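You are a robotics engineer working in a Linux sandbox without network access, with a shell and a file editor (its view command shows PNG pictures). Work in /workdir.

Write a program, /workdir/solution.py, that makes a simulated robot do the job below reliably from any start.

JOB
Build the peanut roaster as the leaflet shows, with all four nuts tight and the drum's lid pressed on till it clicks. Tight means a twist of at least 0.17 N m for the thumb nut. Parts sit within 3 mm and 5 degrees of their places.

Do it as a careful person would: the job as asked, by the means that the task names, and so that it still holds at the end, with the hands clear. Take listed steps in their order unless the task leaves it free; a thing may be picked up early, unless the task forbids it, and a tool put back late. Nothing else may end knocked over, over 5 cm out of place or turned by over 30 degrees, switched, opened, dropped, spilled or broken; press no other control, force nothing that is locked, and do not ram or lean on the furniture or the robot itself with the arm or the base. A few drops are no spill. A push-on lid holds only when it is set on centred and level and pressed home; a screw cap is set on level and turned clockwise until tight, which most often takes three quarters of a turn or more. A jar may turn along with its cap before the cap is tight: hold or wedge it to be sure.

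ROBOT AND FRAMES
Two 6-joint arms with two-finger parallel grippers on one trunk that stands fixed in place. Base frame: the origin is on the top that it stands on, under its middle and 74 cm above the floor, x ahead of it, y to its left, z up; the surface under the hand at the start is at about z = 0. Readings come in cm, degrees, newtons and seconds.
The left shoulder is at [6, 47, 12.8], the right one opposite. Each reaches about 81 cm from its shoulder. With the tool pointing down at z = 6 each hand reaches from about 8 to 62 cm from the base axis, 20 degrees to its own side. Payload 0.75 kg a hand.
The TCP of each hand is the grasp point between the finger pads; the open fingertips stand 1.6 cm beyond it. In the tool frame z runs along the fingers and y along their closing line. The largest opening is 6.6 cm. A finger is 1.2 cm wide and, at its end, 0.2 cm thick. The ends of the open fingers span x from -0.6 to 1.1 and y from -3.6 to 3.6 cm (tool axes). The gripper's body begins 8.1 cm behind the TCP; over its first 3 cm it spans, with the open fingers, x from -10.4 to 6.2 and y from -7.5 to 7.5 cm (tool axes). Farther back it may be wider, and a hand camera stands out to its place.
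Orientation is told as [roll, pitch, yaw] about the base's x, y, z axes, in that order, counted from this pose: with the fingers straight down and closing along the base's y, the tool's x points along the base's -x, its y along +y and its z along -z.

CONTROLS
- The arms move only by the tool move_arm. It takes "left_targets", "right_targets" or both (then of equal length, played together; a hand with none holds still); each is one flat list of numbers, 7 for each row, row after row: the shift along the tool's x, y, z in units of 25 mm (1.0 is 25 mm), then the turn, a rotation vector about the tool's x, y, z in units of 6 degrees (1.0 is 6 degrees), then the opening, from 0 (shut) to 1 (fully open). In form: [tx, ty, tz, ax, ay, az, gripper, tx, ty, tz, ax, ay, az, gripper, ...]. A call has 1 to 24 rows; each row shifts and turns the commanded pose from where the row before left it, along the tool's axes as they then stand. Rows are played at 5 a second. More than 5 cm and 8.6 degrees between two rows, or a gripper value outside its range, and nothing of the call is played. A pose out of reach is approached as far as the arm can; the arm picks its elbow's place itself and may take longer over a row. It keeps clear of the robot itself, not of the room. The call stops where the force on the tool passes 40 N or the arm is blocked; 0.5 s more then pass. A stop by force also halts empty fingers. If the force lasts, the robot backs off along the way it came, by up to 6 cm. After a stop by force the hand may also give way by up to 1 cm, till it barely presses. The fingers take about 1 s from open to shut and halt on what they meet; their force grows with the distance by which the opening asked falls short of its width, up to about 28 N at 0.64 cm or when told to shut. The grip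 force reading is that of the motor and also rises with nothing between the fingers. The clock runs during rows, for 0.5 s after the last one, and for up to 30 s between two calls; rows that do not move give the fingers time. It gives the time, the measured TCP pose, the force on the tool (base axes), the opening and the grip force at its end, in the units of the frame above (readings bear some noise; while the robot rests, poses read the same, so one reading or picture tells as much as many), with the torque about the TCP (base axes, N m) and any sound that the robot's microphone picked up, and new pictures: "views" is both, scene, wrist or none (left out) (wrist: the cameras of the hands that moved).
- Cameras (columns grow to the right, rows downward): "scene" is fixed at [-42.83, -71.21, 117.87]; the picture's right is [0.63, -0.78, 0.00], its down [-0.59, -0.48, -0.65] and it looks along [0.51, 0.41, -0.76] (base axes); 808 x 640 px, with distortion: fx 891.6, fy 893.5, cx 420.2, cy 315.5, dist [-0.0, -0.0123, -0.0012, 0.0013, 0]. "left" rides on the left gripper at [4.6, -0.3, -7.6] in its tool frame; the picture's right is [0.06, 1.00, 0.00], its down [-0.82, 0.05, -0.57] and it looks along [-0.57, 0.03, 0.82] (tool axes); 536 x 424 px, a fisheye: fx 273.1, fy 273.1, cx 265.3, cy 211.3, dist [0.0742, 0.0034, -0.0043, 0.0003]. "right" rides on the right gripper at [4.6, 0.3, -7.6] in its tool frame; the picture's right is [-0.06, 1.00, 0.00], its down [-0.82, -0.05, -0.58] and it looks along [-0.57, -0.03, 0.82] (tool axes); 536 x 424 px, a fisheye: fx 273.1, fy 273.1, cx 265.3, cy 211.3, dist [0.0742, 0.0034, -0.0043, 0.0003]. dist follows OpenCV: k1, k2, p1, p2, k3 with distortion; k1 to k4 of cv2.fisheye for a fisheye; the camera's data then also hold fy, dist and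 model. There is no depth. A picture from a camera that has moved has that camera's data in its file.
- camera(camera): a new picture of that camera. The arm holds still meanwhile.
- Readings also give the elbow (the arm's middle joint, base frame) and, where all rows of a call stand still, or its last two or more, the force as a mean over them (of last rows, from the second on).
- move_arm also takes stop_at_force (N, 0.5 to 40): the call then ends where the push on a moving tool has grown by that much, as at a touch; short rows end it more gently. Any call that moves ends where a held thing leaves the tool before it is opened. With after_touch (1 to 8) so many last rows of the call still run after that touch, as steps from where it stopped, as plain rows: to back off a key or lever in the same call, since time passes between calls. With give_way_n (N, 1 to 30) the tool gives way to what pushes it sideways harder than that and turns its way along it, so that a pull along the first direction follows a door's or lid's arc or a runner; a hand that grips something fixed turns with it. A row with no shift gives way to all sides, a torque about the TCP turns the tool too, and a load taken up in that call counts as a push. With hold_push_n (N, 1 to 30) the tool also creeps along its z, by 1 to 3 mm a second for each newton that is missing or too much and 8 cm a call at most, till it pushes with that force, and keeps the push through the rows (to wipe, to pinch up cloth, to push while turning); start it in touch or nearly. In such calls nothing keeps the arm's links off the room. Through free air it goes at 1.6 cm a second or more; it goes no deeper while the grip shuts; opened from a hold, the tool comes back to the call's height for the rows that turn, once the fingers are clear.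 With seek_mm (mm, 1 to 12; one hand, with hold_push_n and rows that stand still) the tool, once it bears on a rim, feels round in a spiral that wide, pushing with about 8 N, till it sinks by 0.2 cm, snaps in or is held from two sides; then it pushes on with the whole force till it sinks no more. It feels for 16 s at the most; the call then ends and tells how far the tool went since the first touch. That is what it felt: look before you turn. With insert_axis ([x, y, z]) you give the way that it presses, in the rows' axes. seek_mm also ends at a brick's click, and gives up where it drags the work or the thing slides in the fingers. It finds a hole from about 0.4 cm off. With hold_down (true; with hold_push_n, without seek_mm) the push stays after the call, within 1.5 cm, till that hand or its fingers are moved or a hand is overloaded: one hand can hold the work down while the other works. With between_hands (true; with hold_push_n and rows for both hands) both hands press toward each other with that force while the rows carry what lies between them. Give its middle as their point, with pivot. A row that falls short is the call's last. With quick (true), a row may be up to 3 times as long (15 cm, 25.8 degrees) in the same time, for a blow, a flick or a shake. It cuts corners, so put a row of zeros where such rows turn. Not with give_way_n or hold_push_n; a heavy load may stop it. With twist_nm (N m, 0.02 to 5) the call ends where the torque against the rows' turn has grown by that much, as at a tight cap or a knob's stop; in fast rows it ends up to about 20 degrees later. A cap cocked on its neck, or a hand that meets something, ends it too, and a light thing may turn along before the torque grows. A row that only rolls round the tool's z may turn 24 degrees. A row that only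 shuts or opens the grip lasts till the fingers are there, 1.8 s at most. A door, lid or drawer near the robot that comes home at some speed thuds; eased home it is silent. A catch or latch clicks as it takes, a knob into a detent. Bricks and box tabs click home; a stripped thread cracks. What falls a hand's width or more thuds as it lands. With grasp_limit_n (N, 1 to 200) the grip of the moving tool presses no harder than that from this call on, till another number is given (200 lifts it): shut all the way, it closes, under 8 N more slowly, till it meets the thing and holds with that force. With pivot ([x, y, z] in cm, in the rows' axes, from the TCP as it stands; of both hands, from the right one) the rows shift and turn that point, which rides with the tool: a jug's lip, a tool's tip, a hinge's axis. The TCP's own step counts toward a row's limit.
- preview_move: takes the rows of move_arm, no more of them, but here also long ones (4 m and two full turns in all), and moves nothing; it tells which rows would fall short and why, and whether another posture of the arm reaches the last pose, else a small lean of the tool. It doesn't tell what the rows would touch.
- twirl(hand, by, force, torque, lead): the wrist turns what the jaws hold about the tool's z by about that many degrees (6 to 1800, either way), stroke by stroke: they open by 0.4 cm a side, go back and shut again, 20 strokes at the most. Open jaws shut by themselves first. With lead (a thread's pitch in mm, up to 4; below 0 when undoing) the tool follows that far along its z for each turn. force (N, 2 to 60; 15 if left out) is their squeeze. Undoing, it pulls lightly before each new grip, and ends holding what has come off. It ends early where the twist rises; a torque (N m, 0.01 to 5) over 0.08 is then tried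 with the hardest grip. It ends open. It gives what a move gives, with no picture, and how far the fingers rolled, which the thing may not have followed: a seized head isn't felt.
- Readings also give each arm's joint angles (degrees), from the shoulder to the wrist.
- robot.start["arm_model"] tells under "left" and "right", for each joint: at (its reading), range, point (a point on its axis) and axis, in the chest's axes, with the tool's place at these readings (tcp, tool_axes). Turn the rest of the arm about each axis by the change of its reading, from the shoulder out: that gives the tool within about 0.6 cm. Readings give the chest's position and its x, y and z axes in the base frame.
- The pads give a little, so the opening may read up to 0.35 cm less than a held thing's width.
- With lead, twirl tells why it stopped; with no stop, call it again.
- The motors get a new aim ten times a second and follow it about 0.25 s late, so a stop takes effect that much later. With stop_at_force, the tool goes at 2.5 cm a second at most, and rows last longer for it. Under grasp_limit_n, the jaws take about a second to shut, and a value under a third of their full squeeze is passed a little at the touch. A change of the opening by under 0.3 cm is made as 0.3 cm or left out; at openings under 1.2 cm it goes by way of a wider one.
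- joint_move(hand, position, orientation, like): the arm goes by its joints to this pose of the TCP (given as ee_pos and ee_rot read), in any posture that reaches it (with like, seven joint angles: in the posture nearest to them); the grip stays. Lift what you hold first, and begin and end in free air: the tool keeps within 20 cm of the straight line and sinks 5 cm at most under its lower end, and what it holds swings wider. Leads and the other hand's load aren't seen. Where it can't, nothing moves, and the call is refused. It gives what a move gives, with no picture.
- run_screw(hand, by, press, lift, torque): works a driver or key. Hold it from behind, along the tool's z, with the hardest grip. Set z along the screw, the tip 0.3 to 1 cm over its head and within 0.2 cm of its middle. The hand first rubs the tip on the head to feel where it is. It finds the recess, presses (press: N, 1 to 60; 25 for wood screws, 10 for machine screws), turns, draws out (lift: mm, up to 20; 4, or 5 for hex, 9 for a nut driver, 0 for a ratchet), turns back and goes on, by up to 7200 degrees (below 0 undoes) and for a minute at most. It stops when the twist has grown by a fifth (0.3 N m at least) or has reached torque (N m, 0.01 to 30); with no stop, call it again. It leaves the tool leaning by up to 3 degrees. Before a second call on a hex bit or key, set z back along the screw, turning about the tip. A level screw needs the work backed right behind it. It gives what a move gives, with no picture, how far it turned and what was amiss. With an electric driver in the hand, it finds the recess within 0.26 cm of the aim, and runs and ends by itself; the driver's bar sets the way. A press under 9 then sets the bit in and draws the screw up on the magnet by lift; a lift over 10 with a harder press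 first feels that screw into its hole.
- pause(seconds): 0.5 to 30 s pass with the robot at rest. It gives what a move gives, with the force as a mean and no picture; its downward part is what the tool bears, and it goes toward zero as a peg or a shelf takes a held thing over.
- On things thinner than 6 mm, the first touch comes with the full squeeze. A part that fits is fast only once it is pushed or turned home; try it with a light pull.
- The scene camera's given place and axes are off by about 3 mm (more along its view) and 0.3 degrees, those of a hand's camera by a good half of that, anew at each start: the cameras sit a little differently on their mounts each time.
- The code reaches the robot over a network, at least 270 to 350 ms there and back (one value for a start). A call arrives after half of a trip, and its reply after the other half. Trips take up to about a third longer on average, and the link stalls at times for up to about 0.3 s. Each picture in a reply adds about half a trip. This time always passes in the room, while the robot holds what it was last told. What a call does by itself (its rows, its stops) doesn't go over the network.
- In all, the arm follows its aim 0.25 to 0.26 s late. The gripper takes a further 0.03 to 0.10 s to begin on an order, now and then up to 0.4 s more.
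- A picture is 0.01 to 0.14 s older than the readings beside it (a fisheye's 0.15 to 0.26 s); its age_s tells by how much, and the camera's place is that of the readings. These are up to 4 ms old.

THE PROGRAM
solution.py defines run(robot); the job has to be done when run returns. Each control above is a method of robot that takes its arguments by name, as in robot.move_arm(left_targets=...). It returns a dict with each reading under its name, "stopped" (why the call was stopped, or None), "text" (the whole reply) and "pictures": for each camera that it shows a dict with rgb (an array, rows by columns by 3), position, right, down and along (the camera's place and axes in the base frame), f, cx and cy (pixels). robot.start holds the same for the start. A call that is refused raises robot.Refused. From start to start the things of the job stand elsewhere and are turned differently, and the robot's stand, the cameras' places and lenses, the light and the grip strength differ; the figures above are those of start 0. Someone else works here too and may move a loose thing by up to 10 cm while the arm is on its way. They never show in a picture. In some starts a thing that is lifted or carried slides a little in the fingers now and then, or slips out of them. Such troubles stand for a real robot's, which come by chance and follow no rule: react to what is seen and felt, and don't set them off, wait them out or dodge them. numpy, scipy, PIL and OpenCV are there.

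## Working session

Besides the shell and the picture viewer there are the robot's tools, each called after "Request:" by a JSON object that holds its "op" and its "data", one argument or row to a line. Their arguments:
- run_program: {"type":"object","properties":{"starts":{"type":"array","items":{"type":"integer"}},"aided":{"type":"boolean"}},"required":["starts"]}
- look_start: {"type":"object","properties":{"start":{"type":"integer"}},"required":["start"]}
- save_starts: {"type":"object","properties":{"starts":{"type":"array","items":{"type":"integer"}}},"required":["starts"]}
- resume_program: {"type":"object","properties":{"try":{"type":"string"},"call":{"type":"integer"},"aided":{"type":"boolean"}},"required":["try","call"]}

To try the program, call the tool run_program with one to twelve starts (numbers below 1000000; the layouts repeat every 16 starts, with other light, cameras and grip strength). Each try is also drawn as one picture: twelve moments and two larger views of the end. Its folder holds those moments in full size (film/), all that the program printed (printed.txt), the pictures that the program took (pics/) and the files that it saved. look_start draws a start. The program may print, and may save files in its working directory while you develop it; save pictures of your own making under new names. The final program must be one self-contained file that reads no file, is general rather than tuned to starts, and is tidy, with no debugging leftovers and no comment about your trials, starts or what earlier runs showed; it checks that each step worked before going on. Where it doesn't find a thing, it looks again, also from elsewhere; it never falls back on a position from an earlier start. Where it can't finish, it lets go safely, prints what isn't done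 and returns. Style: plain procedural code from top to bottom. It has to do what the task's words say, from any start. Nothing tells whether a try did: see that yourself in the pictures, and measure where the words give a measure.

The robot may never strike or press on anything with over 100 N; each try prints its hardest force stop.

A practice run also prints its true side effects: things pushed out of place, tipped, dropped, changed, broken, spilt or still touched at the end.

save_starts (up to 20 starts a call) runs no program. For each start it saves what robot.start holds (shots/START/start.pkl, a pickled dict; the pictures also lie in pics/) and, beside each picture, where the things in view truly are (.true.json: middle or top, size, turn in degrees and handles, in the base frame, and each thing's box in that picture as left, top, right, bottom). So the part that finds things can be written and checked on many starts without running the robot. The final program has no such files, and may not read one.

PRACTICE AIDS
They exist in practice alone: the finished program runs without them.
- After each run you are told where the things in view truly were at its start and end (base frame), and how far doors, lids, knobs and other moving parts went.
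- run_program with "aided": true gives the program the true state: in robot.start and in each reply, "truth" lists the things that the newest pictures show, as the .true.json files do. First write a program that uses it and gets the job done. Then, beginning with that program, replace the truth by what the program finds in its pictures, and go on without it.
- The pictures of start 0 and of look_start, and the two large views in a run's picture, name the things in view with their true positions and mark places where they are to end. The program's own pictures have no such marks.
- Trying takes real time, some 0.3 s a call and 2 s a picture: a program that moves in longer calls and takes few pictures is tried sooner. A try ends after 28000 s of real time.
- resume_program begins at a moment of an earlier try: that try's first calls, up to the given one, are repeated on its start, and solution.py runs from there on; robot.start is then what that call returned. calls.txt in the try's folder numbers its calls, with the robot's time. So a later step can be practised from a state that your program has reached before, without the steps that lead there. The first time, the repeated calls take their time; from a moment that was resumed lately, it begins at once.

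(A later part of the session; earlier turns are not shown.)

```bash
cd /workdir && cat src/i_act.py
```

```text
# ---------------------------------------------------------------- the survey

SURVEY = np.array([[10, -15, 105, -20, 115, -15], [15, -15, 110, -25, 90, -60], [5, 25, 65, -20, 100, -85],
                   [25, -15, 110, -35, 65, -145], [35, 0, 95, 15, 105, 20], [50, 15, 75, -15, 60, -125],
                   [60, 15, 75, -10, 105, -30], [75, 10, 75, 0, 95, 75], [25, 30, 60, 35, 110, 70],
                   [25, 5, 100, 45, 60, 140], [55, -10, 95, 30, 65, 120]], float)
SURVEY_ORDER = {"left": (10, 9, 8, 7, 6, 5, 4, 0, 1, 2, 3, 0), "right": (0, 1, 2, 3, 0, 4, 5, 6, 7, 8, 9, 10)}


def survey():
    """Look over the table with both hands, calibrate them and find everything."""
    views = []
    drive({hand: [PARK * SIGNS[hand]] for hand in HANDS})
    for numbers in zip(*(SURVEY_ORDER[hand] for hand in HANDS)):
        drive({hand: [SURVEY[number] * SIGNS[hand]] for hand, number in zip(HANDS, numbers)})
        views += [look(hand) for hand in HANDS]
    drive({hand: [PARK * SIGNS[hand]] for hand in HANDS})
    scene = look(None)
    things = WORLD["things"]
    things.append({"kind": "base", "pose": calibrate(views, scene), "seat": np.eye(4)})
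    views.append(scene)
    WORLD["edge"] = find_table_edge(views)
    things.append(find_leaflet(views, things))
    things += [find_board("rack", -1, views, things), find_board("cradle", 1, views, things)]
    things += find_racked_panels(things[2], views, things)
    for kind, count in COUNTS.items():
        things += find_parts(kind, count - len(loose_parts(kind)), views, things)


# ---------------------------------------------------------------- carrying


def base():
    return WORLD["things"][0]


def carried_along():
    """Bring the poses of held parts up to date."""
    for hand, arm in ARMS.items():
        if arm["held"]:
            arm["held"]["part"]["pose"] = tool_now(hand) @ arm["held"]["grip"]


def mark_lost(part):
    """Note that the part has to be looked for, at about the place under its last pose."""
    part.pop("seat", None)
    part.update(lost=True, pose=shift(z=-apply(part["pose"], SHAPES[part["kind"]]["corners"])[:, 2].min()) @ part["pose"])


def check_grip(hand):
    """Raise Trouble where the part has left the fingers."""
    held = ARMS[hand]["held"]
    carried_along()
    if held and (width_now(hand) < held["shut"] - max(0.12, 0.3 * held["shut"]) or "left the tool" in str(ROBOT["reply"]["stopped"])):
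        ARMS[hand]["held"] = None
        mark_lost(held["part"])
        raise Trouble("the %s slipped out" % held["part"]["kind"])


def make_way(hand, goals):
    """Send the other arm off where it stands near this one at any of these joint readings."""
    other = other_hand(hand)
    bodies = arm_bodies(other, read_joints(other))
    if min(clearance(arm_bodies(hand, q), bodies, 4) for q in goals) < 4:
        travel(other, PARK * SIGNS[other])


def travel(hand, goal, then=()):
    """Take the arm by a free way to the joint readings goal, and on through those in then."""
    if ARMS[hand]["astray"]:
        regain_aim(hand)
    try:
        corners = route(hand, goal)
    except Trouble:
        other = other_hand(hand)
        if ARMS[other]["held"] or np.abs(read_joints(other) - PARK * SIGNS[other]).max() < 5:
            raise
        move(other, route(other, PARK * SIGNS[other]), learnt=False)
        corners = route(hand, goal)
    ARMS[hand]["lag"] = np.zeros(6)
    arrived = move(hand, corners + list(then))
    check_grip(hand)
    if not arrived:
        raise Trouble("the %s arm was stopped: %s" % (hand, ROBOT["reply"]["stopped"]))
    learn_lag(hand, 0.6)


def rise(hand, height, stride=2.0):
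    """Lift the hand straight up, as far as it reaches, and then inward."""
    q, tool = read_joints(hand), tool_now(hand)
    corners = [lifted(hand, q, part * height) for part in (0.25, 0.5, 0.75, 1)]
    risen = move(hand, corners, stride, learnt=False)
    check_grip(hand)
    return risen and tool_now(hand)[2, 3] > tool[2, 3] + 0.5 * height


def known_but(*things):
    return [thing for thing in WORLD["things"] if not thing.get("lost") and not any(thing is other for other in things)]


def look_at_part(hand, part, doubt, reach):
    """Measure a part from the hand's camera; tells whether it is still about where it was."""
    kind, view, known = part["kind"], look(hand), known_but(part)
    shape, colour = SHAPES[kind], evidence(view, COLOURS[kind], known)
    blockers = blockers_near(known, part["pose"][:3, 3], shape["radius"] + 4)
    starts = [part["pose"], slide_jointly([view], [colour], shape, part["pose"], reach, [0], blockers)[1]]
    fit = best_fit([view], shape, starts, doubt, blockers, prior=part["pose"])
    merit = fit["score"] + 0.3 * colour_fit([view], [colour], shape, fit["pose"])
    note("look", kind, "merit", merit, fit["score"], "moved", pose_step(inv(part["pose"]) @ fit["pose"]))
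    if merit > 0.5:
        part["pose"] = fit["pose"]
    return merit > 0.5


def grasp_miss(hand, part, grasp):
    return pose_step(inv(part["pose"] @ grasp["frame"]) @ tool_now(hand))


def reach_for(hand, part, grasp, back):
    """Bring the open fingers round the part, coming from this shift away; tells whether the part is still there."""
    for attempt in range(4):
        tool = part["pose"] @ grasp["frame"]
        start = shift(*(back * (1 if attempt == 0 else 0.6))) @ tool
        move(hand, [joints_to(hand, shift(*back * 0.5) @ start)] * (attempt == 0) + [joints_to(hand, start)], 1.2)
        if attempt == 0:
            learn_lag(hand, 0.6)
        arrived = move(hand, line(hand, start, tool), 1.0)
        if not look_at_part(hand, part, [0.25, 0.25, 0.1, 1.5, 1.5, 3], 0.4):
            return False
        miss = grasp_miss(hand, part, grasp)
        note("reach", part["kind"], miss, ROBOT["reply"][hand + "_ft_force"])
        if not arrived or np.all(np.abs(miss[:3]) < [0.22, 0.3, 0.22]):
            break
        learn_lag(hand, 0.6)
    return norm(miss[:3]) < 0.7


def close_on(hand, part, grasp):
    """Shut the fingers on the part and check that they have it."""
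    set_fingers(hand, 0)
    note("shut", part["kind"], width_now(hand), ROBOT["reply"][hand + "_finger_force"])
    if not -0.45 < width_now(hand) - grasp["width"] < 0.4 or width_now(hand) < 0.04:
        set_fingers(hand, grasp["width"] + 1.5)
        return False
    grip = inv(tool_now(hand)) @ part["pose"]
    miss = pose_step(grip @ grasp["frame"])
    grip = step_pose(miss * [1, 0, 1, 0, 1, 0]) @ inv(grasp["frame"])
    ARMS[hand]["held"] = {"part": part, "grip": grip, "width": grasp["width"], "shut": width_now(hand), "final": grasp["final"]}
    return True


def go_above(hand, tool):
    """Take the open hand to where its camera looks down on this pose of the tool."""
    low, obstacles = joints_to(hand, tool), surroundings()
    ARMS[hand]["opening"] = OPEN
    heights = [lifted(hand, low, height) for height in (6.5, 9, 12, 15)]
    above = next((q for q in heights if clearance(arm_bodies(hand, q), obstacles, 1) >= 1), heights[-1])
    make_way(hand, [low, above])
    travel(hand, above)


def take(part, plan):
    """Shut the hand on a part by the planned grasp; tells whether it was there."""
    hand, grasp = plan["hand"], plan["grasp"]
    go_above(hand, part["pose"] @ grasp["frame"])
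    if not look_at_part(hand, part, [0.5, 0.5, 0.12, 3, 3, 5], 0.8):
        return False
    ARMS[hand]["opening"] = plan["opening"]
    if reach_for(hand, part, grasp, 3 * UP) and close_on(hand, part, grasp):
        return True
    rise(hand, 6)
    return False


def pick(part, plan):
    """Take a loose part and lift it."""
    if not take(part, plan):
        mark_lost(part)
        raise Trouble("the %s was not where it had been seen" % part["kind"])
    rise(plan["hand"], 6)


def let_go(hand, opening, height=LIFT + 1):
    carried_along()
    ARMS[hand]["held"] = None
    set_fingers(hand, opening)
    rise(hand, height)


def put_down(part, plan):
    """Set a held part down for a while."""
    hand = plan["hand"]
    tool = plan["target"] @ inv(ARMS[hand]["held"]["grip"])
    above = joints_to(hand, shift(z=LIFT) @ tool)
    make_way(hand, [above, joints_to(hand, tool)])
    travel(hand, above)
    move(hand, line(hand, shift(z=LIFT) @ tool, shift(z=-0.25) @ tool), 1.0)
    check_grip(hand)
    let_go(hand, plan["release"])
    landed = plan["target"]
    part["pose"] = resting(part["kind"], spin(z=heading(landed[:3, 0])), apply(landed, SHAPES[part["kind"]]["middle"]), 0) if landed[2, 2] > 0.9 else landed


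def hand_over(part, plan):
    """Pass a held part to the other hand."""
    giver, taker, grasp = plan["hand"], other_hand(plan["hand"]), plan["taken"]
    goal = joints_to(giver, tool_for(giver, plan["meeting"]))
    make_way(giver, [goal])
    travel(giver, goal)
    measure_held(giver, [look(giver)])
    ARMS[taker]["opening"] = OPEN
    travel(taker, joints_to(taker, part["pose"] @ grasp["frame"] @ shift(z=-6)))
    check_grip(giver)
    given, back = ARMS[giver]["held"], -3 * (part["pose"] @ grasp["frame"])[:3, 2]
    taken = look_at_part(taker, part, [0.5, 0.5, 0.5, 3, 3, 3], 0.8)
    if taken:
        ARMS[taker]["opening"] = min(grasp["width"] + 2, OPEN)
        taken = reach_for(taker, part, grasp, back) and close_on(taker, part, grasp)
    leaver = giver if taken else taker
    if taken:
        ARMS[giver]["held"] = None
        set_fingers(giver, given["width"] + 1.5)
    move(leaver, line(leaver, tool_now(leaver), tool_now(leaver) @ shift(z=-5)), 1.5, learnt=False)
    check_grip(other_hand(leaver))
    if not taken:
        raise Trouble("the %s hand could not take the %s" % (taker, part["kind"]))


# ---------------------------------------------------------------- looking for lost parts


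def watch_poses(hand, centre, elevations, distances):
    """Tool poses from which the hand's camera looks at the centre, and their joint readings."""
    cameras = []
    for azimuth in range(0, 360, 20):
        for elevation in elevations:
            for distance in distances:
                facing = shift(*centre) @ spin(z=azimuth) @ spin(y=-elevation) @ shift(x=distance) @ spin(y=-90) @ spin(z=90)
                cameras += [facing @ spin(z=roll) @ spin(x=-14) for roll in range(0, 360, 45)]
    tools = np.array(cameras) @ inv(ARMS[hand]["mount"])
    return tools, joints_to(hand, tools)


def free_hands():
    return [hand for hand in HANDS if not ARMS[hand]["held"]]


def views_round(centre, count):
    """Look at a place from several sides."""
    views, obstacles = [], surroundings()
    hand = min(free_hands(), key=lambda hand: norm(SHOULDERS[hand] - centre))
    ARMS[hand]["opening"] = OPEN
    tools, joints = watch_poses(hand, centre, (50, 65, 80), (25, 30))
    sights = unit(centre - (tools @ ARMS[hand]["mount"])[:, :3, 3])
    costs = strain(joints, tools) + sights[:, 2]
    for _ in range(count):
        _, at = cheapest(costs + np.abs(joints - read_joints(hand)).max(axis=1) / 150,
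                         lambda number: 0 if clearance(arm_bodies(hand, joints[number]), obstacles, 3) >= 3 else np.inf)
        if at:
            make_way(hand, [joints[at]])
            travel(hand, joints[at])
            views.append(look(hand))
            costs = costs + 3 * np.exp(-(norm(sights - sights[at], axis=1) / 0.6) ** 2)
    return views


def views_all_over():
    """Go through the poses of the survey again, as far as they are free."""
    views = []
    for hand in free_hands():
        ARMS[hand]["opening"] = OPEN
        for q in SURVEY * SIGNS[hand]:
            if clearance(arm_bodies(hand, q), surroundings(), 2) >= 2:
                make_way(hand, [q])
                travel(hand, q)
                views.append(look(hand))
        travel(hand, PARK * SIGNS[hand])
    return views


def seek(part):
    """Find a lost part: first near its last place, then all over the table."""
    kind, views = part["kind"], []
    place = apply(part["pose"], SHAPES[kind]["middle"])
    for more_views in (lambda: views_round(place * [1, 1, 0] + UP, 3), views_all_over):
        views += more_views()
        found = find_parts(kind, 1, views + [look(None)], known_but(part))
        if found:
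            note("FOUND", kind, found[0]["merit"], found[0]["pose"][:3, 3], "tilt", angle_between(found[0]["pose"][:3, 2], UP))
            part.update(pose=found[0]["pose"], lost=False)
            return
    raise Trouble("the %s is nowhere to be seen" % kind)


# ---------------------------------------------------------------- measuring at the roaster


def mounted():
    return [thing for thing in WORLD["things"] if "seat" in thing and not holder_of(thing)]


def post_watcher(holder, part, frame, ways):
    """Put the free hand where its camera sees the part at this pose and stays clear of the holder at the joint readings ways."""
    hand, shape = other_hand(holder), SHAPES[part["kind"]]
    points = apply(frame, shape["skin"][::max(1, len(shape["skin"]) // 60)])
    points = np.vstack([points, points - ENTRY[part["kind"]] * 0.3 * UP - UP * HOVER])
    centre, tool = points.mean(axis=0), true_tool(ARMS[holder]["errors"], holder, ways[0])
    ARMS[hand]["opening"] = OPEN
    tools, joints = watch_poses(hand, centre, (25, 40, 55), (19, 24, 30))
    tools, joints = np.vstack([tools, [tool_now(hand)]]), np.vstack([joints, read_joints(hand)])
    eyes = (tools @ ARMS[hand]["mount"])[:, :3, 3]
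    sight = unit(centre - eyes)
    costs = 0.3 * strain(joints, tools) + norm(centre - eyes, axis=1) / 10 - 1.0 * np.minimum(np.abs(sight @ tool[:3, int(part["kind"] != "nut")]), 0.7)
    costs += np.minimum(np.abs(joints - joints[-1]).max(axis=1) / 60, 0.5) + np.abs(joints - joints[-1]).max(axis=1) / 300
    near, arm = surroundings(), [each for q in ways for each in arm_bodies(holder, q)]
    hiding = finger_frames(tool, ARMS[holder]["held"]["width"]) + [(PALM, tool)] + blockers_near(mounted(), centre, 10)

    def hindrance(number):
        view = {"camera": tools[number] @ ARMS[hand]["mount"], "robot": finger_frames(tools[number], OPEN), **ARMS[hand]["optics"]}
        shown = np.mean(in_picture(view, pixels_of(view, points), 25) & unhidden(view, points, hiding))
        bodies = arm_bodies(hand, joints[number])
        return 4 * (1 - shown) if shown > 0.1 and clearance(bodies, near, 2.5) >= 2.5 and clearance(bodies, arm, 3) >= 3 else np.inf

    _, at = cheapest(costs, hindrance, slack=0.9)
    if at and at[0] < len(tools) - 1:
        travel(hand, joints[at])
    return bool(at)


def register(views, blockers):
    """Find the roaster in the views, and set their cameras right by it."""
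    things = mounted()
    whole = joined([(SHAPES[thing["kind"]], thing["seat"]) for thing in things if thing["kind"] not in ("drum", "lid")])
    blockers = blockers + [(SHAPES[thing["kind"]], thing["pose"]) for thing in things if thing["kind"] in ("drum", "lid")]
    starts = [base()["pose"], slide_jointly(views, [None] * len(views), whole, base()["pose"], 1.2, [0], blockers)[1]]
    fit = best_fit(views, whole, starts[int(norm(starts[0] - starts[1]) < 0.2):], [1, 1, 0.003, 0.01, 0.01, 3], blockers, spreads=(4, 3, 2, 1.5))
    note("base", fit["score"], pose_step(inv(base()["pose"]) @ fit["pose"])[[0, 1, 5]])
    for thing in things:
        thing["pose"] = fit["pose"] @ thing["seat"]
    for view in views:
        own = fit_shape([view], whole, fit["pose"], [0.15, 0.15, 0.15, 0.25, 0.25, 0.25], blockers, (3, 2, 1.5, 1, 1, 1))
        note("  cam", view["hand"], own["score"], round(own["length"]), pose_step(inv(fit["pose"]) @ own["pose"]))
        view["camera"] = fit["pose"] @ inv(own["pose"]) @ view["camera"]
    return fit["score"]


def measure_held(hand, views):
    """Find how the part lies in the fingers."""
    held, tool = ARMS[hand]["held"], tool_now(hand)
    part, expected = held["part"], tool @ held["grip"]
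    shape, blockers = SHAPES[part["kind"]], blockers_near(known_but(held["part"]), expected[:3, 3], 12)
    maps = [evidence(view, COLOURS[part["kind"]], known_but(part)) for view in views]
    tip = tool @ shift(0.35, 0, 1)
    swivelled = [tip @ spin(y=angle) @ inv(tip) @ expected for angle in (0, -5, 5, -10, 10, -18, 18, -30, 30)]
    slid = sorted((slide_jointly(views, maps, shape, frame, 0.7, (-0.6, -0.3, 0, 0.3, 0.6), blockers) for frame in swivelled), key=lambda found: -found[0])
    fit = best_fit(views, shape, [expected] + [frame for _, frame in slid[:2]], [0.6, 0.2, 0.6, 1, 10, 1], blockers, axes=tool[:3, :3], prior=expected)
    note("held", part["kind"], fit["score"], round(fit["length"]), "grip change", pose_step(inv(tip) @ fit["pose"] @ inv(expected) @ tip))
    held["grip"], part["pose"] = inv(tool) @ fit["pose"], fit["pose"]
    return fit["score"]


def refit(views, thing, doubt=(0.2, 0.2, 0.2, 2, 2, 2), start=None):
    """Measure a thing on the roaster anew."""
    blockers = blockers_near(known_but(thing), thing["pose"][:3, 3], 12)
    return fit_shape(views, SHAPES[thing["kind"]], thing["pose"] if start is None else start, doubt, blockers, (2, 2, 1.5, 1, 1, 1))


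def seat_now(kind, seat, views):
    """Where a part of this kind is to go, by the thing that takes it."""
    wanted = base()["pose"] @ seat
    hosts = [thing for thing in mounted() if thing["kind"] == HOSTS.get(kind, "base")]
    hosts = hosts if kind == "drum" else sorted(hosts, key=lambda thing: norm(thing["pose"][:3, 3] - wanted[:3, 3]))[:1]
    frames = [refit(views, host)["pose"] @ inv(host.get("meant", np.eye(4))) @ seat for host in hosts]
    if kind == "drum":
        ends = [apply(frame, apply(inv(seat) @ host["meant"], [0, 0, 1.33])) for frame, host in zip(frames, hosts)]
        return pose(np.mean(ends, axis=0), wanted[:3, :3]) @ spin(z=wrap(heading(ends[0] - ends[1]) - heading(wanted[:3, 0]), 180))
    return frames[0] if kind == "lid" else pose(frames[0][:3, 3]) @ spin(z=heading(frames[0][:3, 0]))


HOVER = 1.0
HOSTS = {"bar": "pan", "bearing": "bridge", "drum": "bearing", "lid": "drum"}


def nearest_target(kind, seat, frame):
    """The pose in the seat that takes the least turn from this one."""
    if kind in ("nut", "lid"):
        swing = np.cross(frame[:3, 2], seat[:3, 2])
        return pose(seat[:3, 3], spin(*np.degrees(np.arcsin(norm(swing))) * unit(swing))[:3, :3] @ frame[:3, :3])
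    return max(targets_for(kind, seat), key=lambda target: np.trace(target[:3, :3].T @ frame[:3, :3]))


def observe(hand, seat, watched=True):
    """Look at the held part and its seat; gives the pose that the part is to have."""
    part = ARMS[hand]["held"]["part"]
    carried_along()
    views = [look(hand)] + [look(other_hand(hand))] * watched
    register(views, [(SHAPES[part["kind"]], part["pose"])])
    measure_held(hand, views)
    target = nearest_target(part["kind"], seat_now(part["kind"], seat, views), part["pose"])
    note("  off", pose_step(inv(target) @ part["pose"]))
    return target
```

```bash
cd /workdir && cat src/j_fit.py src/k_build.py
```

```text
# ---------------------------------------------------------------- feeling parts into their seats
# The big joints stick by several millimetres. So the shoulder alone bears down while the wrist alone searches.

PANELS = ("long", "short")
BEAR = 0.45
HALF_SPANS = {"bar": 4.25, "long": 8.35, "short": 5.35, "bridge": POST_Y}


def offset(hand, target):
    """How the held part lies from the target, by the arm's readings."""
    carried_along()
    return pose_step(inv(target) @ ARMS[hand]["held"]["part"]["pose"])


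def tool_for(hand, frame):
    return frame @ inv(ARMS[hand]["held"]["grip"])


def joint_effects(hand, target):
    """How a degree of each joint shifts and turns the held part, in the target's axes."""
    q, arm = read_joints(hand), ARMS[hand]
    steps = [pose_step(inv(target) @ true_tool(arm["errors"], hand, q + nudge) @ arm["held"]["grip"])
             for nudge in np.vstack([np.zeros(6), 0.1 * np.eye(6)])]
    return 10 * (np.array(steps[1:]) - steps[0]).T


def take_up_slack(hand):
    """Note how far each joint's aim has to lead for it to turn one way or the other."""
    arm, q = ARMS[hand], read_joints(hand)
    arm["usual lead"] = np.array([0.1 * way - droop(hand, q, way * np.ones(6)) for way in (-1, 1)])
    arm["lead"] = arm["usual lead"].copy()
    arm["lead"][1, 1] = np.clip(arm["aim"][1] - q[1], arm["lead"][1, 1], arm["lead"][1, 1] + 0.3)


def slide(hand, target, spot, height):
    """Bear down toward this height over the target, and slide the part to the spot: along, across and turned."""
    arm, q, effects, now = ARMS[hand], read_joints(hand), joint_effects(hand, target), offset(hand, target)
    turn = np.zeros(6)
    if spot is not None:
        turn[3:] = np.clip(np.linalg.solve(effects[[0, 1, 5], 3:], spot - now[[0, 1, 5]]), -3, 3)
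    way = np.sign(turn) * (np.abs(turn) > 0.04)
    sides = (way > 0).astype(int), np.arange(6)
    aim = np.where(way != 0, q + turn + arm["lead"][sides], arm["aim"])
    aim[1] = q[1] + arm["lead"][1, 1] + (height - now[2] - effects[2] @ turn) / effects[2, 1]
    drive({hand: [aim]}, 0.13 if spot is not None else 0.2)
    check_grip(hand)
    after = read_joints(hand)
    lead = arm["aim"] - after + 0.15 * way * ((after - q) * way < 0.04)
    usual = arm["usual lead"][sides]
    arm["lead"][sides] = np.where(way != 0, np.clip(lead, usual - 1.2, usual + 1.2), arm["lead"][sides])
    note("  slide", spot, height, "->", offset(hand, target), "F", ROBOT["reply"][hand + "_ft_force"], "aim-q", arm["aim"] - after, "dq", after - q, tru(hand))
    return offset(hand, target)[2]


def touch_down(hand, target, entry):
    """Lower the part till it bears on the rim of its seat or sinks in; gives its height."""
    take_up_slack(hand)
    height = slide(hand, target, None, entry - BEAR)
    for _ in range(4):
        if height < entry + 0.12:
            break
        ARMS[hand]["lead"][1, 1] += 0.15
        height = slide(hand, target, None, entry - BEAR)
    return height


def has_sunk(hand, target, top):
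    """Whether the part has sunk from this height on the rim; a short part has to show it by going on."""
    kind, height = ARMS[hand]["held"]["part"]["kind"], offset(hand, target)[2]
    enough = max(ENTRY[kind] - 0.38, 0.14)
    return height < enough or height < top - 0.17 and (kind in HALF_SPANS or slide(hand, target, None, height - 0.65) < enough)


def search(hand, target, entry, top):
    """Sweep the part to and fro on the rim; tells whether it sank."""
    side = 1 if offset(hand, target)[1] > 0 else -1
    for number, along in enumerate((0, 0.1, -0.1, 0.03, 0.2, -0.2)):
        for across in (0.25 * side, -0.25 * side):
            slide(hand, target, np.array([along, across, 0]), entry - BEAR - 0.04 * number)
            if has_sunk(hand, target, top):
                return True
        side = -side
    return False


def end_heights(hand, target):
    part = ARMS[hand]["held"]["part"]
    half = HALF_SPANS.get(part["kind"], 0)
    return apply(inv(target) @ part["pose"], [[half, 0, 0], [-half, 0, 0]])[:, 2]


def swing_in(hand, target, ends):
    """With one end in its seat, swing the other over its own."""
    low = 1 if ends[0] < ends[1] else -1
    half, height = HALF_SPANS[ARMS[hand]["held"]["part"]["kind"]], offset(hand, target)[2]
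    for across in (0.1, -0.1, 0.1):
        slide(hand, target, np.array([0.12 * low, across, -low * np.degrees(across / half)]), height - 0.3)


def push_home(hand, target):
    """Take a part that has entered down to its seat; tells whether it got there."""
    height = offset(hand, target)[2]
    for _ in range(7):
        goal = max(height - 1.6, -0.4)
        move(hand, line(hand, tool_now(hand), tool_for(hand, shift(z=goal) @ target)), 0.5)
        check_grip(hand)
        before, height = height, offset(hand, target)[2]
        note("  home", offset(hand, target), ROBOT["reply"][hand + "_ft_force"], tru(hand))
        if height < 0.15 or height > before - 0.15:
            break
    return height < 0.25


def approach(hand, plan, seat):
    """Bring the held part over its seat, with the other hand watching; gives its target and whether it is watched."""
    part, target = ARMS[hand]["held"]["part"], plan["target"]
    kind = part["kind"]
    clear = ENTRY[kind] + (3.0 if kind in PANELS else 1.4)
    hover = joints_to(hand, tool_for(hand, shift(z=clear) @ target))
    above = lifted(hand, hover, 2.5)
    make_way(hand, [hover, above])
    ways = [hover, above, lifted(hand, hover, 7), joints_to(hand, tool_for(hand, target))]
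    watched = post_watcher(hand, part, shift(z=ENTRY[kind] + HOVER) @ target, ways)
    travel(hand, above)
    for _ in range(3):
        move(hand, [lifted(hand, hover, 1.5), hover], 1.0)
        learn_lag(hand, 0.6)
        note("q", read_joints(hand))
        target = observe(hand, seat, watched)
        hover = joints_to(hand, tool_for(hand, shift(z=clear) @ target))
        miss = offset(hand, target)
        if norm(miss[:2]) < 0.6 and norm(miss[3:]) < 3:
            break
    return target, watched


def feel_in(hand, seat, target, watched):
    """Work the held part from above its seat into it; gives the target, or None where it did not go in."""
    kind = ARMS[hand]["held"]["part"]["kind"]
    entry, start = ENTRY[kind], target @ shift(y=0.5 * (kind in PANELS))
    over = [tool_for(hand, shift(z=entry + rise) @ start) for rise in (2.8 if kind in PANELS else 1.4, 0.55)]
    move(hand, [joints_to(hand, shift(z=1.2) @ over[0]), joints_to(hand, over[0])] + line(hand, *over), 0.6)
    note("  near", offset(hand, target), ARMS[hand]["aim"] - read_joints(hand))
    top = touch_down(hand, target, entry)
    if top > entry + 0.4:
        return None
    if not has_sunk(hand, target, entry - 0.05) and not search(hand, target, entry, top):
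        return None
    for _ in range(4 * (kind in HALF_SPANS)):
        target = observe(hand, seat, watched)
        ends = end_heights(hand, target)
        note("ENDS", ends)
        if ends.max() < entry - 0.2 or ends.min() < entry - 1.3:
            break
        swing_in(hand, target, ends)
    if kind in HALF_SPANS and ends.max() > entry - 0.2:
        return None
    return target


# ---------------------------------------------------------------- the nuts

NUT_DOWN, PITCH = 6.98, 0.1
NUT_OPEN, NUT_LIGHT = 3.3, 2.0
TIGHT = 0.3
ROLL = np.array([0, 0, 0, 0, 0, 1.0])


def work_wrist(hand, steps):
    """Send the hand through pairs of a change of its joint aims and an opening; raises Trouble at a stop."""
    arm, rows = ARMS[hand], []
    for change, opening in steps:
        rows += [*np.round(pose_step(inv(tool_at(hand, arm["aim"])) @ tool_at(hand, arm["aim"] + change)) / ROW_UNITS, 7), opening / OPEN]
        arm.update(aim=arm["aim"] + change, opening=opening)
    if call("move_arm", views="none", **{hand + "_targets": [float(number) for number in rows]})["stopped"]:
        lose_aim(hand)
        raise Trouble("the %s hand was stopped at a nut" % hand)


def twist_now(hand):
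    """The torque against a clockwise turn, in N m."""
    return ROBOT["reply"][hand + "_ft_torque"][2]


def turning_grasp(nut):
    """The hand and the tool pose that can best turn the nut, with the fingers closing across the bridge."""
    over = pose(nut["pose"][:3, 3] + 2.2 * UP) @ spin(z=heading(base()["pose"][:3, 0]))
    choices = [(hand, over @ spin(z=yaw) @ pose(turn=DOWN) @ shift(x=-0.2)) for hand in HANDS for yaw in (90, -90)]

    def effort(choice):
        tools = np.array([choice[1] @ spin(z=side * 45) for side in (-1, 1)])
        return strain(joints_to(choice[0], tools), tools).sum()

    return min(choices, key=effort)


def new_grip(hand, back, height, opening):
    """The steps that open the fingers, bring the tool nearer to this height, turn it back and grip again."""
    q = read_joints(hand)
    lift = joints_to(hand, shift(z=np.clip(0.5 * (height - tool_now(hand)[2, 3]), -0.15, 0.15)) @ tool_now(hand)) - q
    return [(0, NUT_OPEN), (lift, NUT_OPEN)] + [(-back / 4 * ROLL, NUT_OPEN)] * 4 + [(0, opening)]


def screw_down(hand, nut):
    """Run the nut down by quarter turns with a light grip, then draw it tight in small steps with a firm one."""
    height, turned = nut["seat"][2, 3], 45
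    work_wrist(hand, [(22.5 * ROLL, NUT_OPEN)] * 2)
    while height > NUT_DOWN + 0.9 * PITCH and twist_now(hand) < 0.15:
        work_wrist(hand, new_grip(hand, 90, height + 2.0, NUT_LIGHT) + [(22.5 * ROLL, NUT_LIGHT)] * 4)
        height -= PITCH / 4
    state(hand, nut, "s%.2f" % nut["seat"][2, 3])
    for _ in range(16):
        work_wrist(hand, new_grip(hand, turned + 40, NUT_DOWN + 2.0, 0))
        turned, twist = -40, 0
        if width_now(hand) < 1.8:
            raise Trouble("the fingers missed the nut")
        while turned < (30 if twist < 0.15 else 44):
            step = 15 if twist < 0.1 else 7 if twist < 0.2 else 4
            work_wrist(hand, [(step * ROLL, 0)])
            turned, twist = turned + step, twist_now(hand)
            if twist > 0.1: state(hand, nut, "t%d,%d" % (_, turned))
            if twist > TIGHT:
                return
    raise Trouble("the nut does not get tight")


def state(hand, nut, tag):
    r = ROBOT["reply"]
    note(tag, apply(inv(tool_now(hand)), nut["pose"][:3, 3])[:2], tool_now(hand)[2, 3] - 1.5, "lead", (ARMS[hand]["aim"] - read_joints(hand))[5], "Tz", r[hand + "_ft_torque"][2], "w", width_now(hand), r[hand + "_finger_force"],
         [(t["foot_top_z"][0], t["yaw"]) for t in r.get("truth") or [] if "nut" in t["name"] and norm(t["centre"] - nut["pose"][:3, 3]) < 3], [(t["centre"][:2], t["yaw"]) for t in r.get("truth") or [] if "base" in t["name"]], [l for l in r["text"].split("\n") if "heard" in l])


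def tighten(nut):
    """Screw a nut that sits on its stud tight, and see that it has gone down."""
    hand, tool = turning_grasp(nut)
    make_way(hand, [joints_to(hand, tool)])
    ARMS[hand]["opening"] = NUT_OPEN
    travel(hand, joints_to(hand, shift(z=4.5) @ tool))
    try:
        if not reach_for(hand, nut, {"frame": inv(nut["pose"]) @ tool}, 3 * UP):
            raise Trouble("the fingers did not get round the nut")
        screw_down(hand, nut)
    finally:
        set_fingers(hand, NUT_OPEN)
        rise(hand, 6)
        measure_nut(nut)
    if nut["seat"][2, 3] > NUT_DOWN + 0.25:
        raise Trouble("the nut has not gone down")


def measure_nut(nut):
    """Find how high the nut sits on its stud."""
    views, seat = [look(hand) for hand in HANDS], nut.pop("seat")
    register(views, [(SHAPES["nut"], nut["pose"])])
    starts = [base()["pose"] @ shift(*nut["meant"][:2, 3], height) for height in (NUT_DOWN, 7.3, 7.6)]
    fit = max((refit(views, nut, (0.08, 0.08, 0.3, 1, 1, 1), start) for start in starts), key=lambda fit: fit["score"])
    note("NUT HEIGHT", fit["pose"][2, 3], fit["score"])
    if fit["score"] < 0.25:
        mark_lost(nut)
        raise Trouble("the nut is not on its stud")
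    nut.update(pose=fit["pose"], seat=inv(base()["pose"]) @ fit["pose"])


# ---------------------------------------------------------------- the lid

LID_SEAT = shift(z=5.15)


def has_snapped():
    return "snap" in ROBOT["heard"] or "click" in ROBOT["heard"]


def press_lid(hand, target):
    """Press the lid on, harder and harder, while keeping it over the axle; tells whether it snapped in."""
    drift = np.zeros(2)
    for depth in np.arange(0.5, 4.6, 0.4):
        pressed = move(hand, [joints_to(hand, tool_for(hand, target @ shift(*-drift, -depth)))], 0.4)
        note("  press", depth, offset(hand, target), ROBOT["reply"][hand + "_ft_force"], ROBOT["heard"], drum_truth())
        if has_snapped() or not pressed or norm(ROBOT["reply"][hand + "_ft_force"]) > 35:
            break
        drift = np.clip(drift + 0.8 * offset(hand, target)[:2], -1, 1)
    move(hand, [joints_to(hand, tool_for(hand, shift(z=-0.2) @ target))], 0.8)
    if has_snapped():
        roll_upright(hand, 30)
    return has_snapped()


def drum_truth():
    return [t["tilt"] for t in ROBOT["reply"].get("truth") or [] if "drum" in t["name"]]


def drum_upright():
    """The pose of the drum in its bearings, with the neck straight up."""
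    drum = next(thing for thing in mounted() if thing["kind"] == "drum")
    along = unit(drum["pose"][:3, 0])
    across = unit(np.cross(UP, along))
    return pose(drum["pose"][:3, 3], np.c_[along, across, np.cross(along, across)])


def drum_roll(point):
    """How far the drum is rolled where its lid is at this point."""
    _, across, up = apply(inv(drum_upright()), point)
    return np.degrees(np.arctan2(-across, up))


def roll_upright(hand, swing):
    """Roll the drum upright by the lid's knob, so that its axle lies against one side of the bearings.

    With its lid the drum is top-heavy, and would else roll through the bearings' play.
    """
    lid, axle = ARMS[hand]["held"]["part"], drum_upright()
    carried_along()
    tool = spin(x=-drum_roll(lid["pose"][:3, 3])) @ inv(axle) @ tool_now(hand)

    def joints_at(rolls):
        return joints_to(hand, np.array([shift(z=-0.15) @ axle @ spin(x=roll) @ tool for roll in rolls]))

    side = min((-1, 1), key=lambda side: strain(joints_at([-side * swing]), axle @ spin(x=-side * swing) @ tool).sum())
    move(hand, list(joints_at(side * np.r_[np.linspace(0, -swing, 6), np.linspace(-swing, -2, 6)])), 1.0)
    for roll in np.arange(-1, 10, 1.0):
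        carried_along()
        note("  roll", side, side * drum_roll(lid["pose"][:3, 3]), drum_truth(), ROBOT["reply"][hand + "_ft_force"])
        if side * drum_roll(lid["pose"][:3, 3]) > 1.5:
            break
        move(hand, list(joints_at([side * roll])), 1.0)


def measure_lid(lid):
    """Find how the drum is rolled and see that the lid is on its neck; gives the roll."""
    views, drum = [look(hand) for hand in HANDS], next(thing for thing in mounted() if thing["kind"] == "drum")
    lid.pop("seat", None)
    register(views, [(SHAPES["lid"], lid["pose"])])
    starts = [drum_upright() @ spin(x=roll) for roll in sorted(range(-24, 25, 6), key=abs)]
    whole = joined([(SHAPES["drum"], np.eye(4)), (SHAPES["lid"], LID_SEAT)])
    drum["pose"] = best_fit(views, whole, starts, (0.2, 0.2, 0.1, 6, 0.5, 0.5), blockers_near(known_but(drum, lid), drum["pose"][:3, 3], 12))["pose"]
    drum["seat"] = inv(base()["pose"]) @ drum["pose"]
    fit = refit(views, lid, (0.3, 0.3, 0.3, 3, 3, 3), drum["pose"] @ LID_SEAT)
    miss = pose_step(inv(drum["pose"] @ LID_SEAT) @ fit["pose"])
    note("LID", fit["score"], miss, drum_roll(fit["pose"][:3, 3]), drum_roll(apply(drum["pose"], 5 * UP)), drum_truth())
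    if fit["score"] < 0.3 or norm(miss[:3]) > 0.4:
        mark_lost(lid)
        raise Trouble("the lid is not on the drum")
    lid.update(pose=fit["pose"], seat=inv(base()["pose"]) @ fit["pose"])
    return drum_roll(lid["pose"][:3, 3])


def settle_drum(lid):
    """See that the drum stays upright with its lid on, and else set it so."""
    for swing in (30, 36, 42, None):
        call("pause", seconds=3)
        if abs(measure_lid(lid)) < 4:
            return
        if swing:
            plan = plan_direct(lid, lid["pose"], [nearest_target("lid", drum_upright() @ LID_SEAT, lid["pose"])], True)
            if plan["cost"] < np.inf and take(lid, plan):
                roll_upright(plan["hand"], swing)
                let_go(plan["hand"], 3.4)
    print("The drum does not stay upright.")


# ---------------------------------------------------------------- the job


def check_seated(hand, part, seat):
    """Look at a part that has been let go, and raise Trouble unless it sits in its seat."""
    kind, views = part["kind"], [look(hand), look(other_hand(hand))]
    register(views, [(SHAPES[kind], part["pose"])])
    part["pose"] = target = nearest_target(kind, seat_now(kind, seat, views), part["pose"])
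    fit = refit(views, part, (0.3, 0.3, 0.3, 3, 3, 3))
    miss = pose_step(inv(target) @ fit["pose"])
    filled = colour_fit(views, [evidence(view, COLOURS[kind], known_but(part)) for view in views], SHAPES[kind], fit["pose"])
    note("RESULT", kind, fit["score"], filled, round(fit["length"]), miss)
    if fit["score"] < 0.3 or norm(miss[:3]) > (0.5 if kind in ("lid", "drum", "nut") else 0.25) or norm(miss[3:]) > 5:
        mark_lost(part)
        raise Trouble("the %s does not sit right" % kind)
    part.update(pose=fit["pose"], seat=inv(base()["pose"]) @ fit["pose"], meant=nearest_target(kind, seat, inv(base()["pose"]) @ fit["pose"]))


def insert(part, plan, seat):
    """Set a held part into its seat and let go."""
    hand, kind = plan["hand"], part["kind"]
    aimed, watched = approach(hand, plan, seat)
    ROBOT["heard"] = ""
    target = feel_in(hand, seat, aimed, watched)
    if target is None or not (press_lid if kind == "lid" else push_home)(hand, target):
        ARMS[hand]["held"]["failures"] = ARMS[hand]["held"].get("failures", 0) + 1
        ARMS[hand]["held"]["final"] = ARMS[hand]["held"]["failures"] < 3
        rise(hand, max(ENTRY[kind] + 3 - offset(hand, aimed)[2], 2))
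        raise Trouble("the %s did not go in" % kind)
    let_go(hand, plan["release"])
    if kind != "lid":
        part["pose"] = target
        check_seated(hand, part, seat)


def next_leg(kind, seat):
    """Take a part of this kind one leg of its way to the seat; gives the part once it sits there."""
    targets = targets_for(kind, base()["pose"] @ seat)
    part = next((arm["held"]["part"] for arm in ARMS.values() if arm["held"]), None)
    if part is None:
        for lost in [thing for thing in WORLD["things"] if thing.get("lost") and thing["kind"] == kind]:
            seek(lost)
        part, plan = easiest(kind, targets)
        if part is None:
            raise Trouble("no %s can be taken" % kind)
        note("PICK", kind, plan["hand"], part["pose"][:3, 3], plan["cost"], "final" if plan.get("final") else "handover" if "meeting" in plan else "stopover")
        pick(part, plan)
    plan = plan_for(part, targets)
    if plan["cost"] == np.inf:
        raise Trouble("the %s cannot be set down as it is held" % kind)
    if "meeting" in plan:
        hand_over(part, plan)
    elif plan["final"]:
        insert(part, plan, seat)
        return part
    else:
        put_down(part, plan)


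def mount(kind, seat):
    """Bring a part of this kind to the seat, trying again after each mishap."""
    part, troubles = None, []
    for _ in range(14):
        try:
            part = part if part and not part.get("lost") else None
            part = part or next_leg(kind, seat)
            if part and kind == "nut":
                tighten(part)
            if part and kind == "lid":
                settle_drum(part)
            if part:
                return
        except Trouble as trouble:
            note("TROUBLE", trouble)
            troubles.append(str(trouble))
            if sum("nowhere" in text for text in troubles) > 1:
                break
    raise Trouble("no %s could be fitted" % kind)
```

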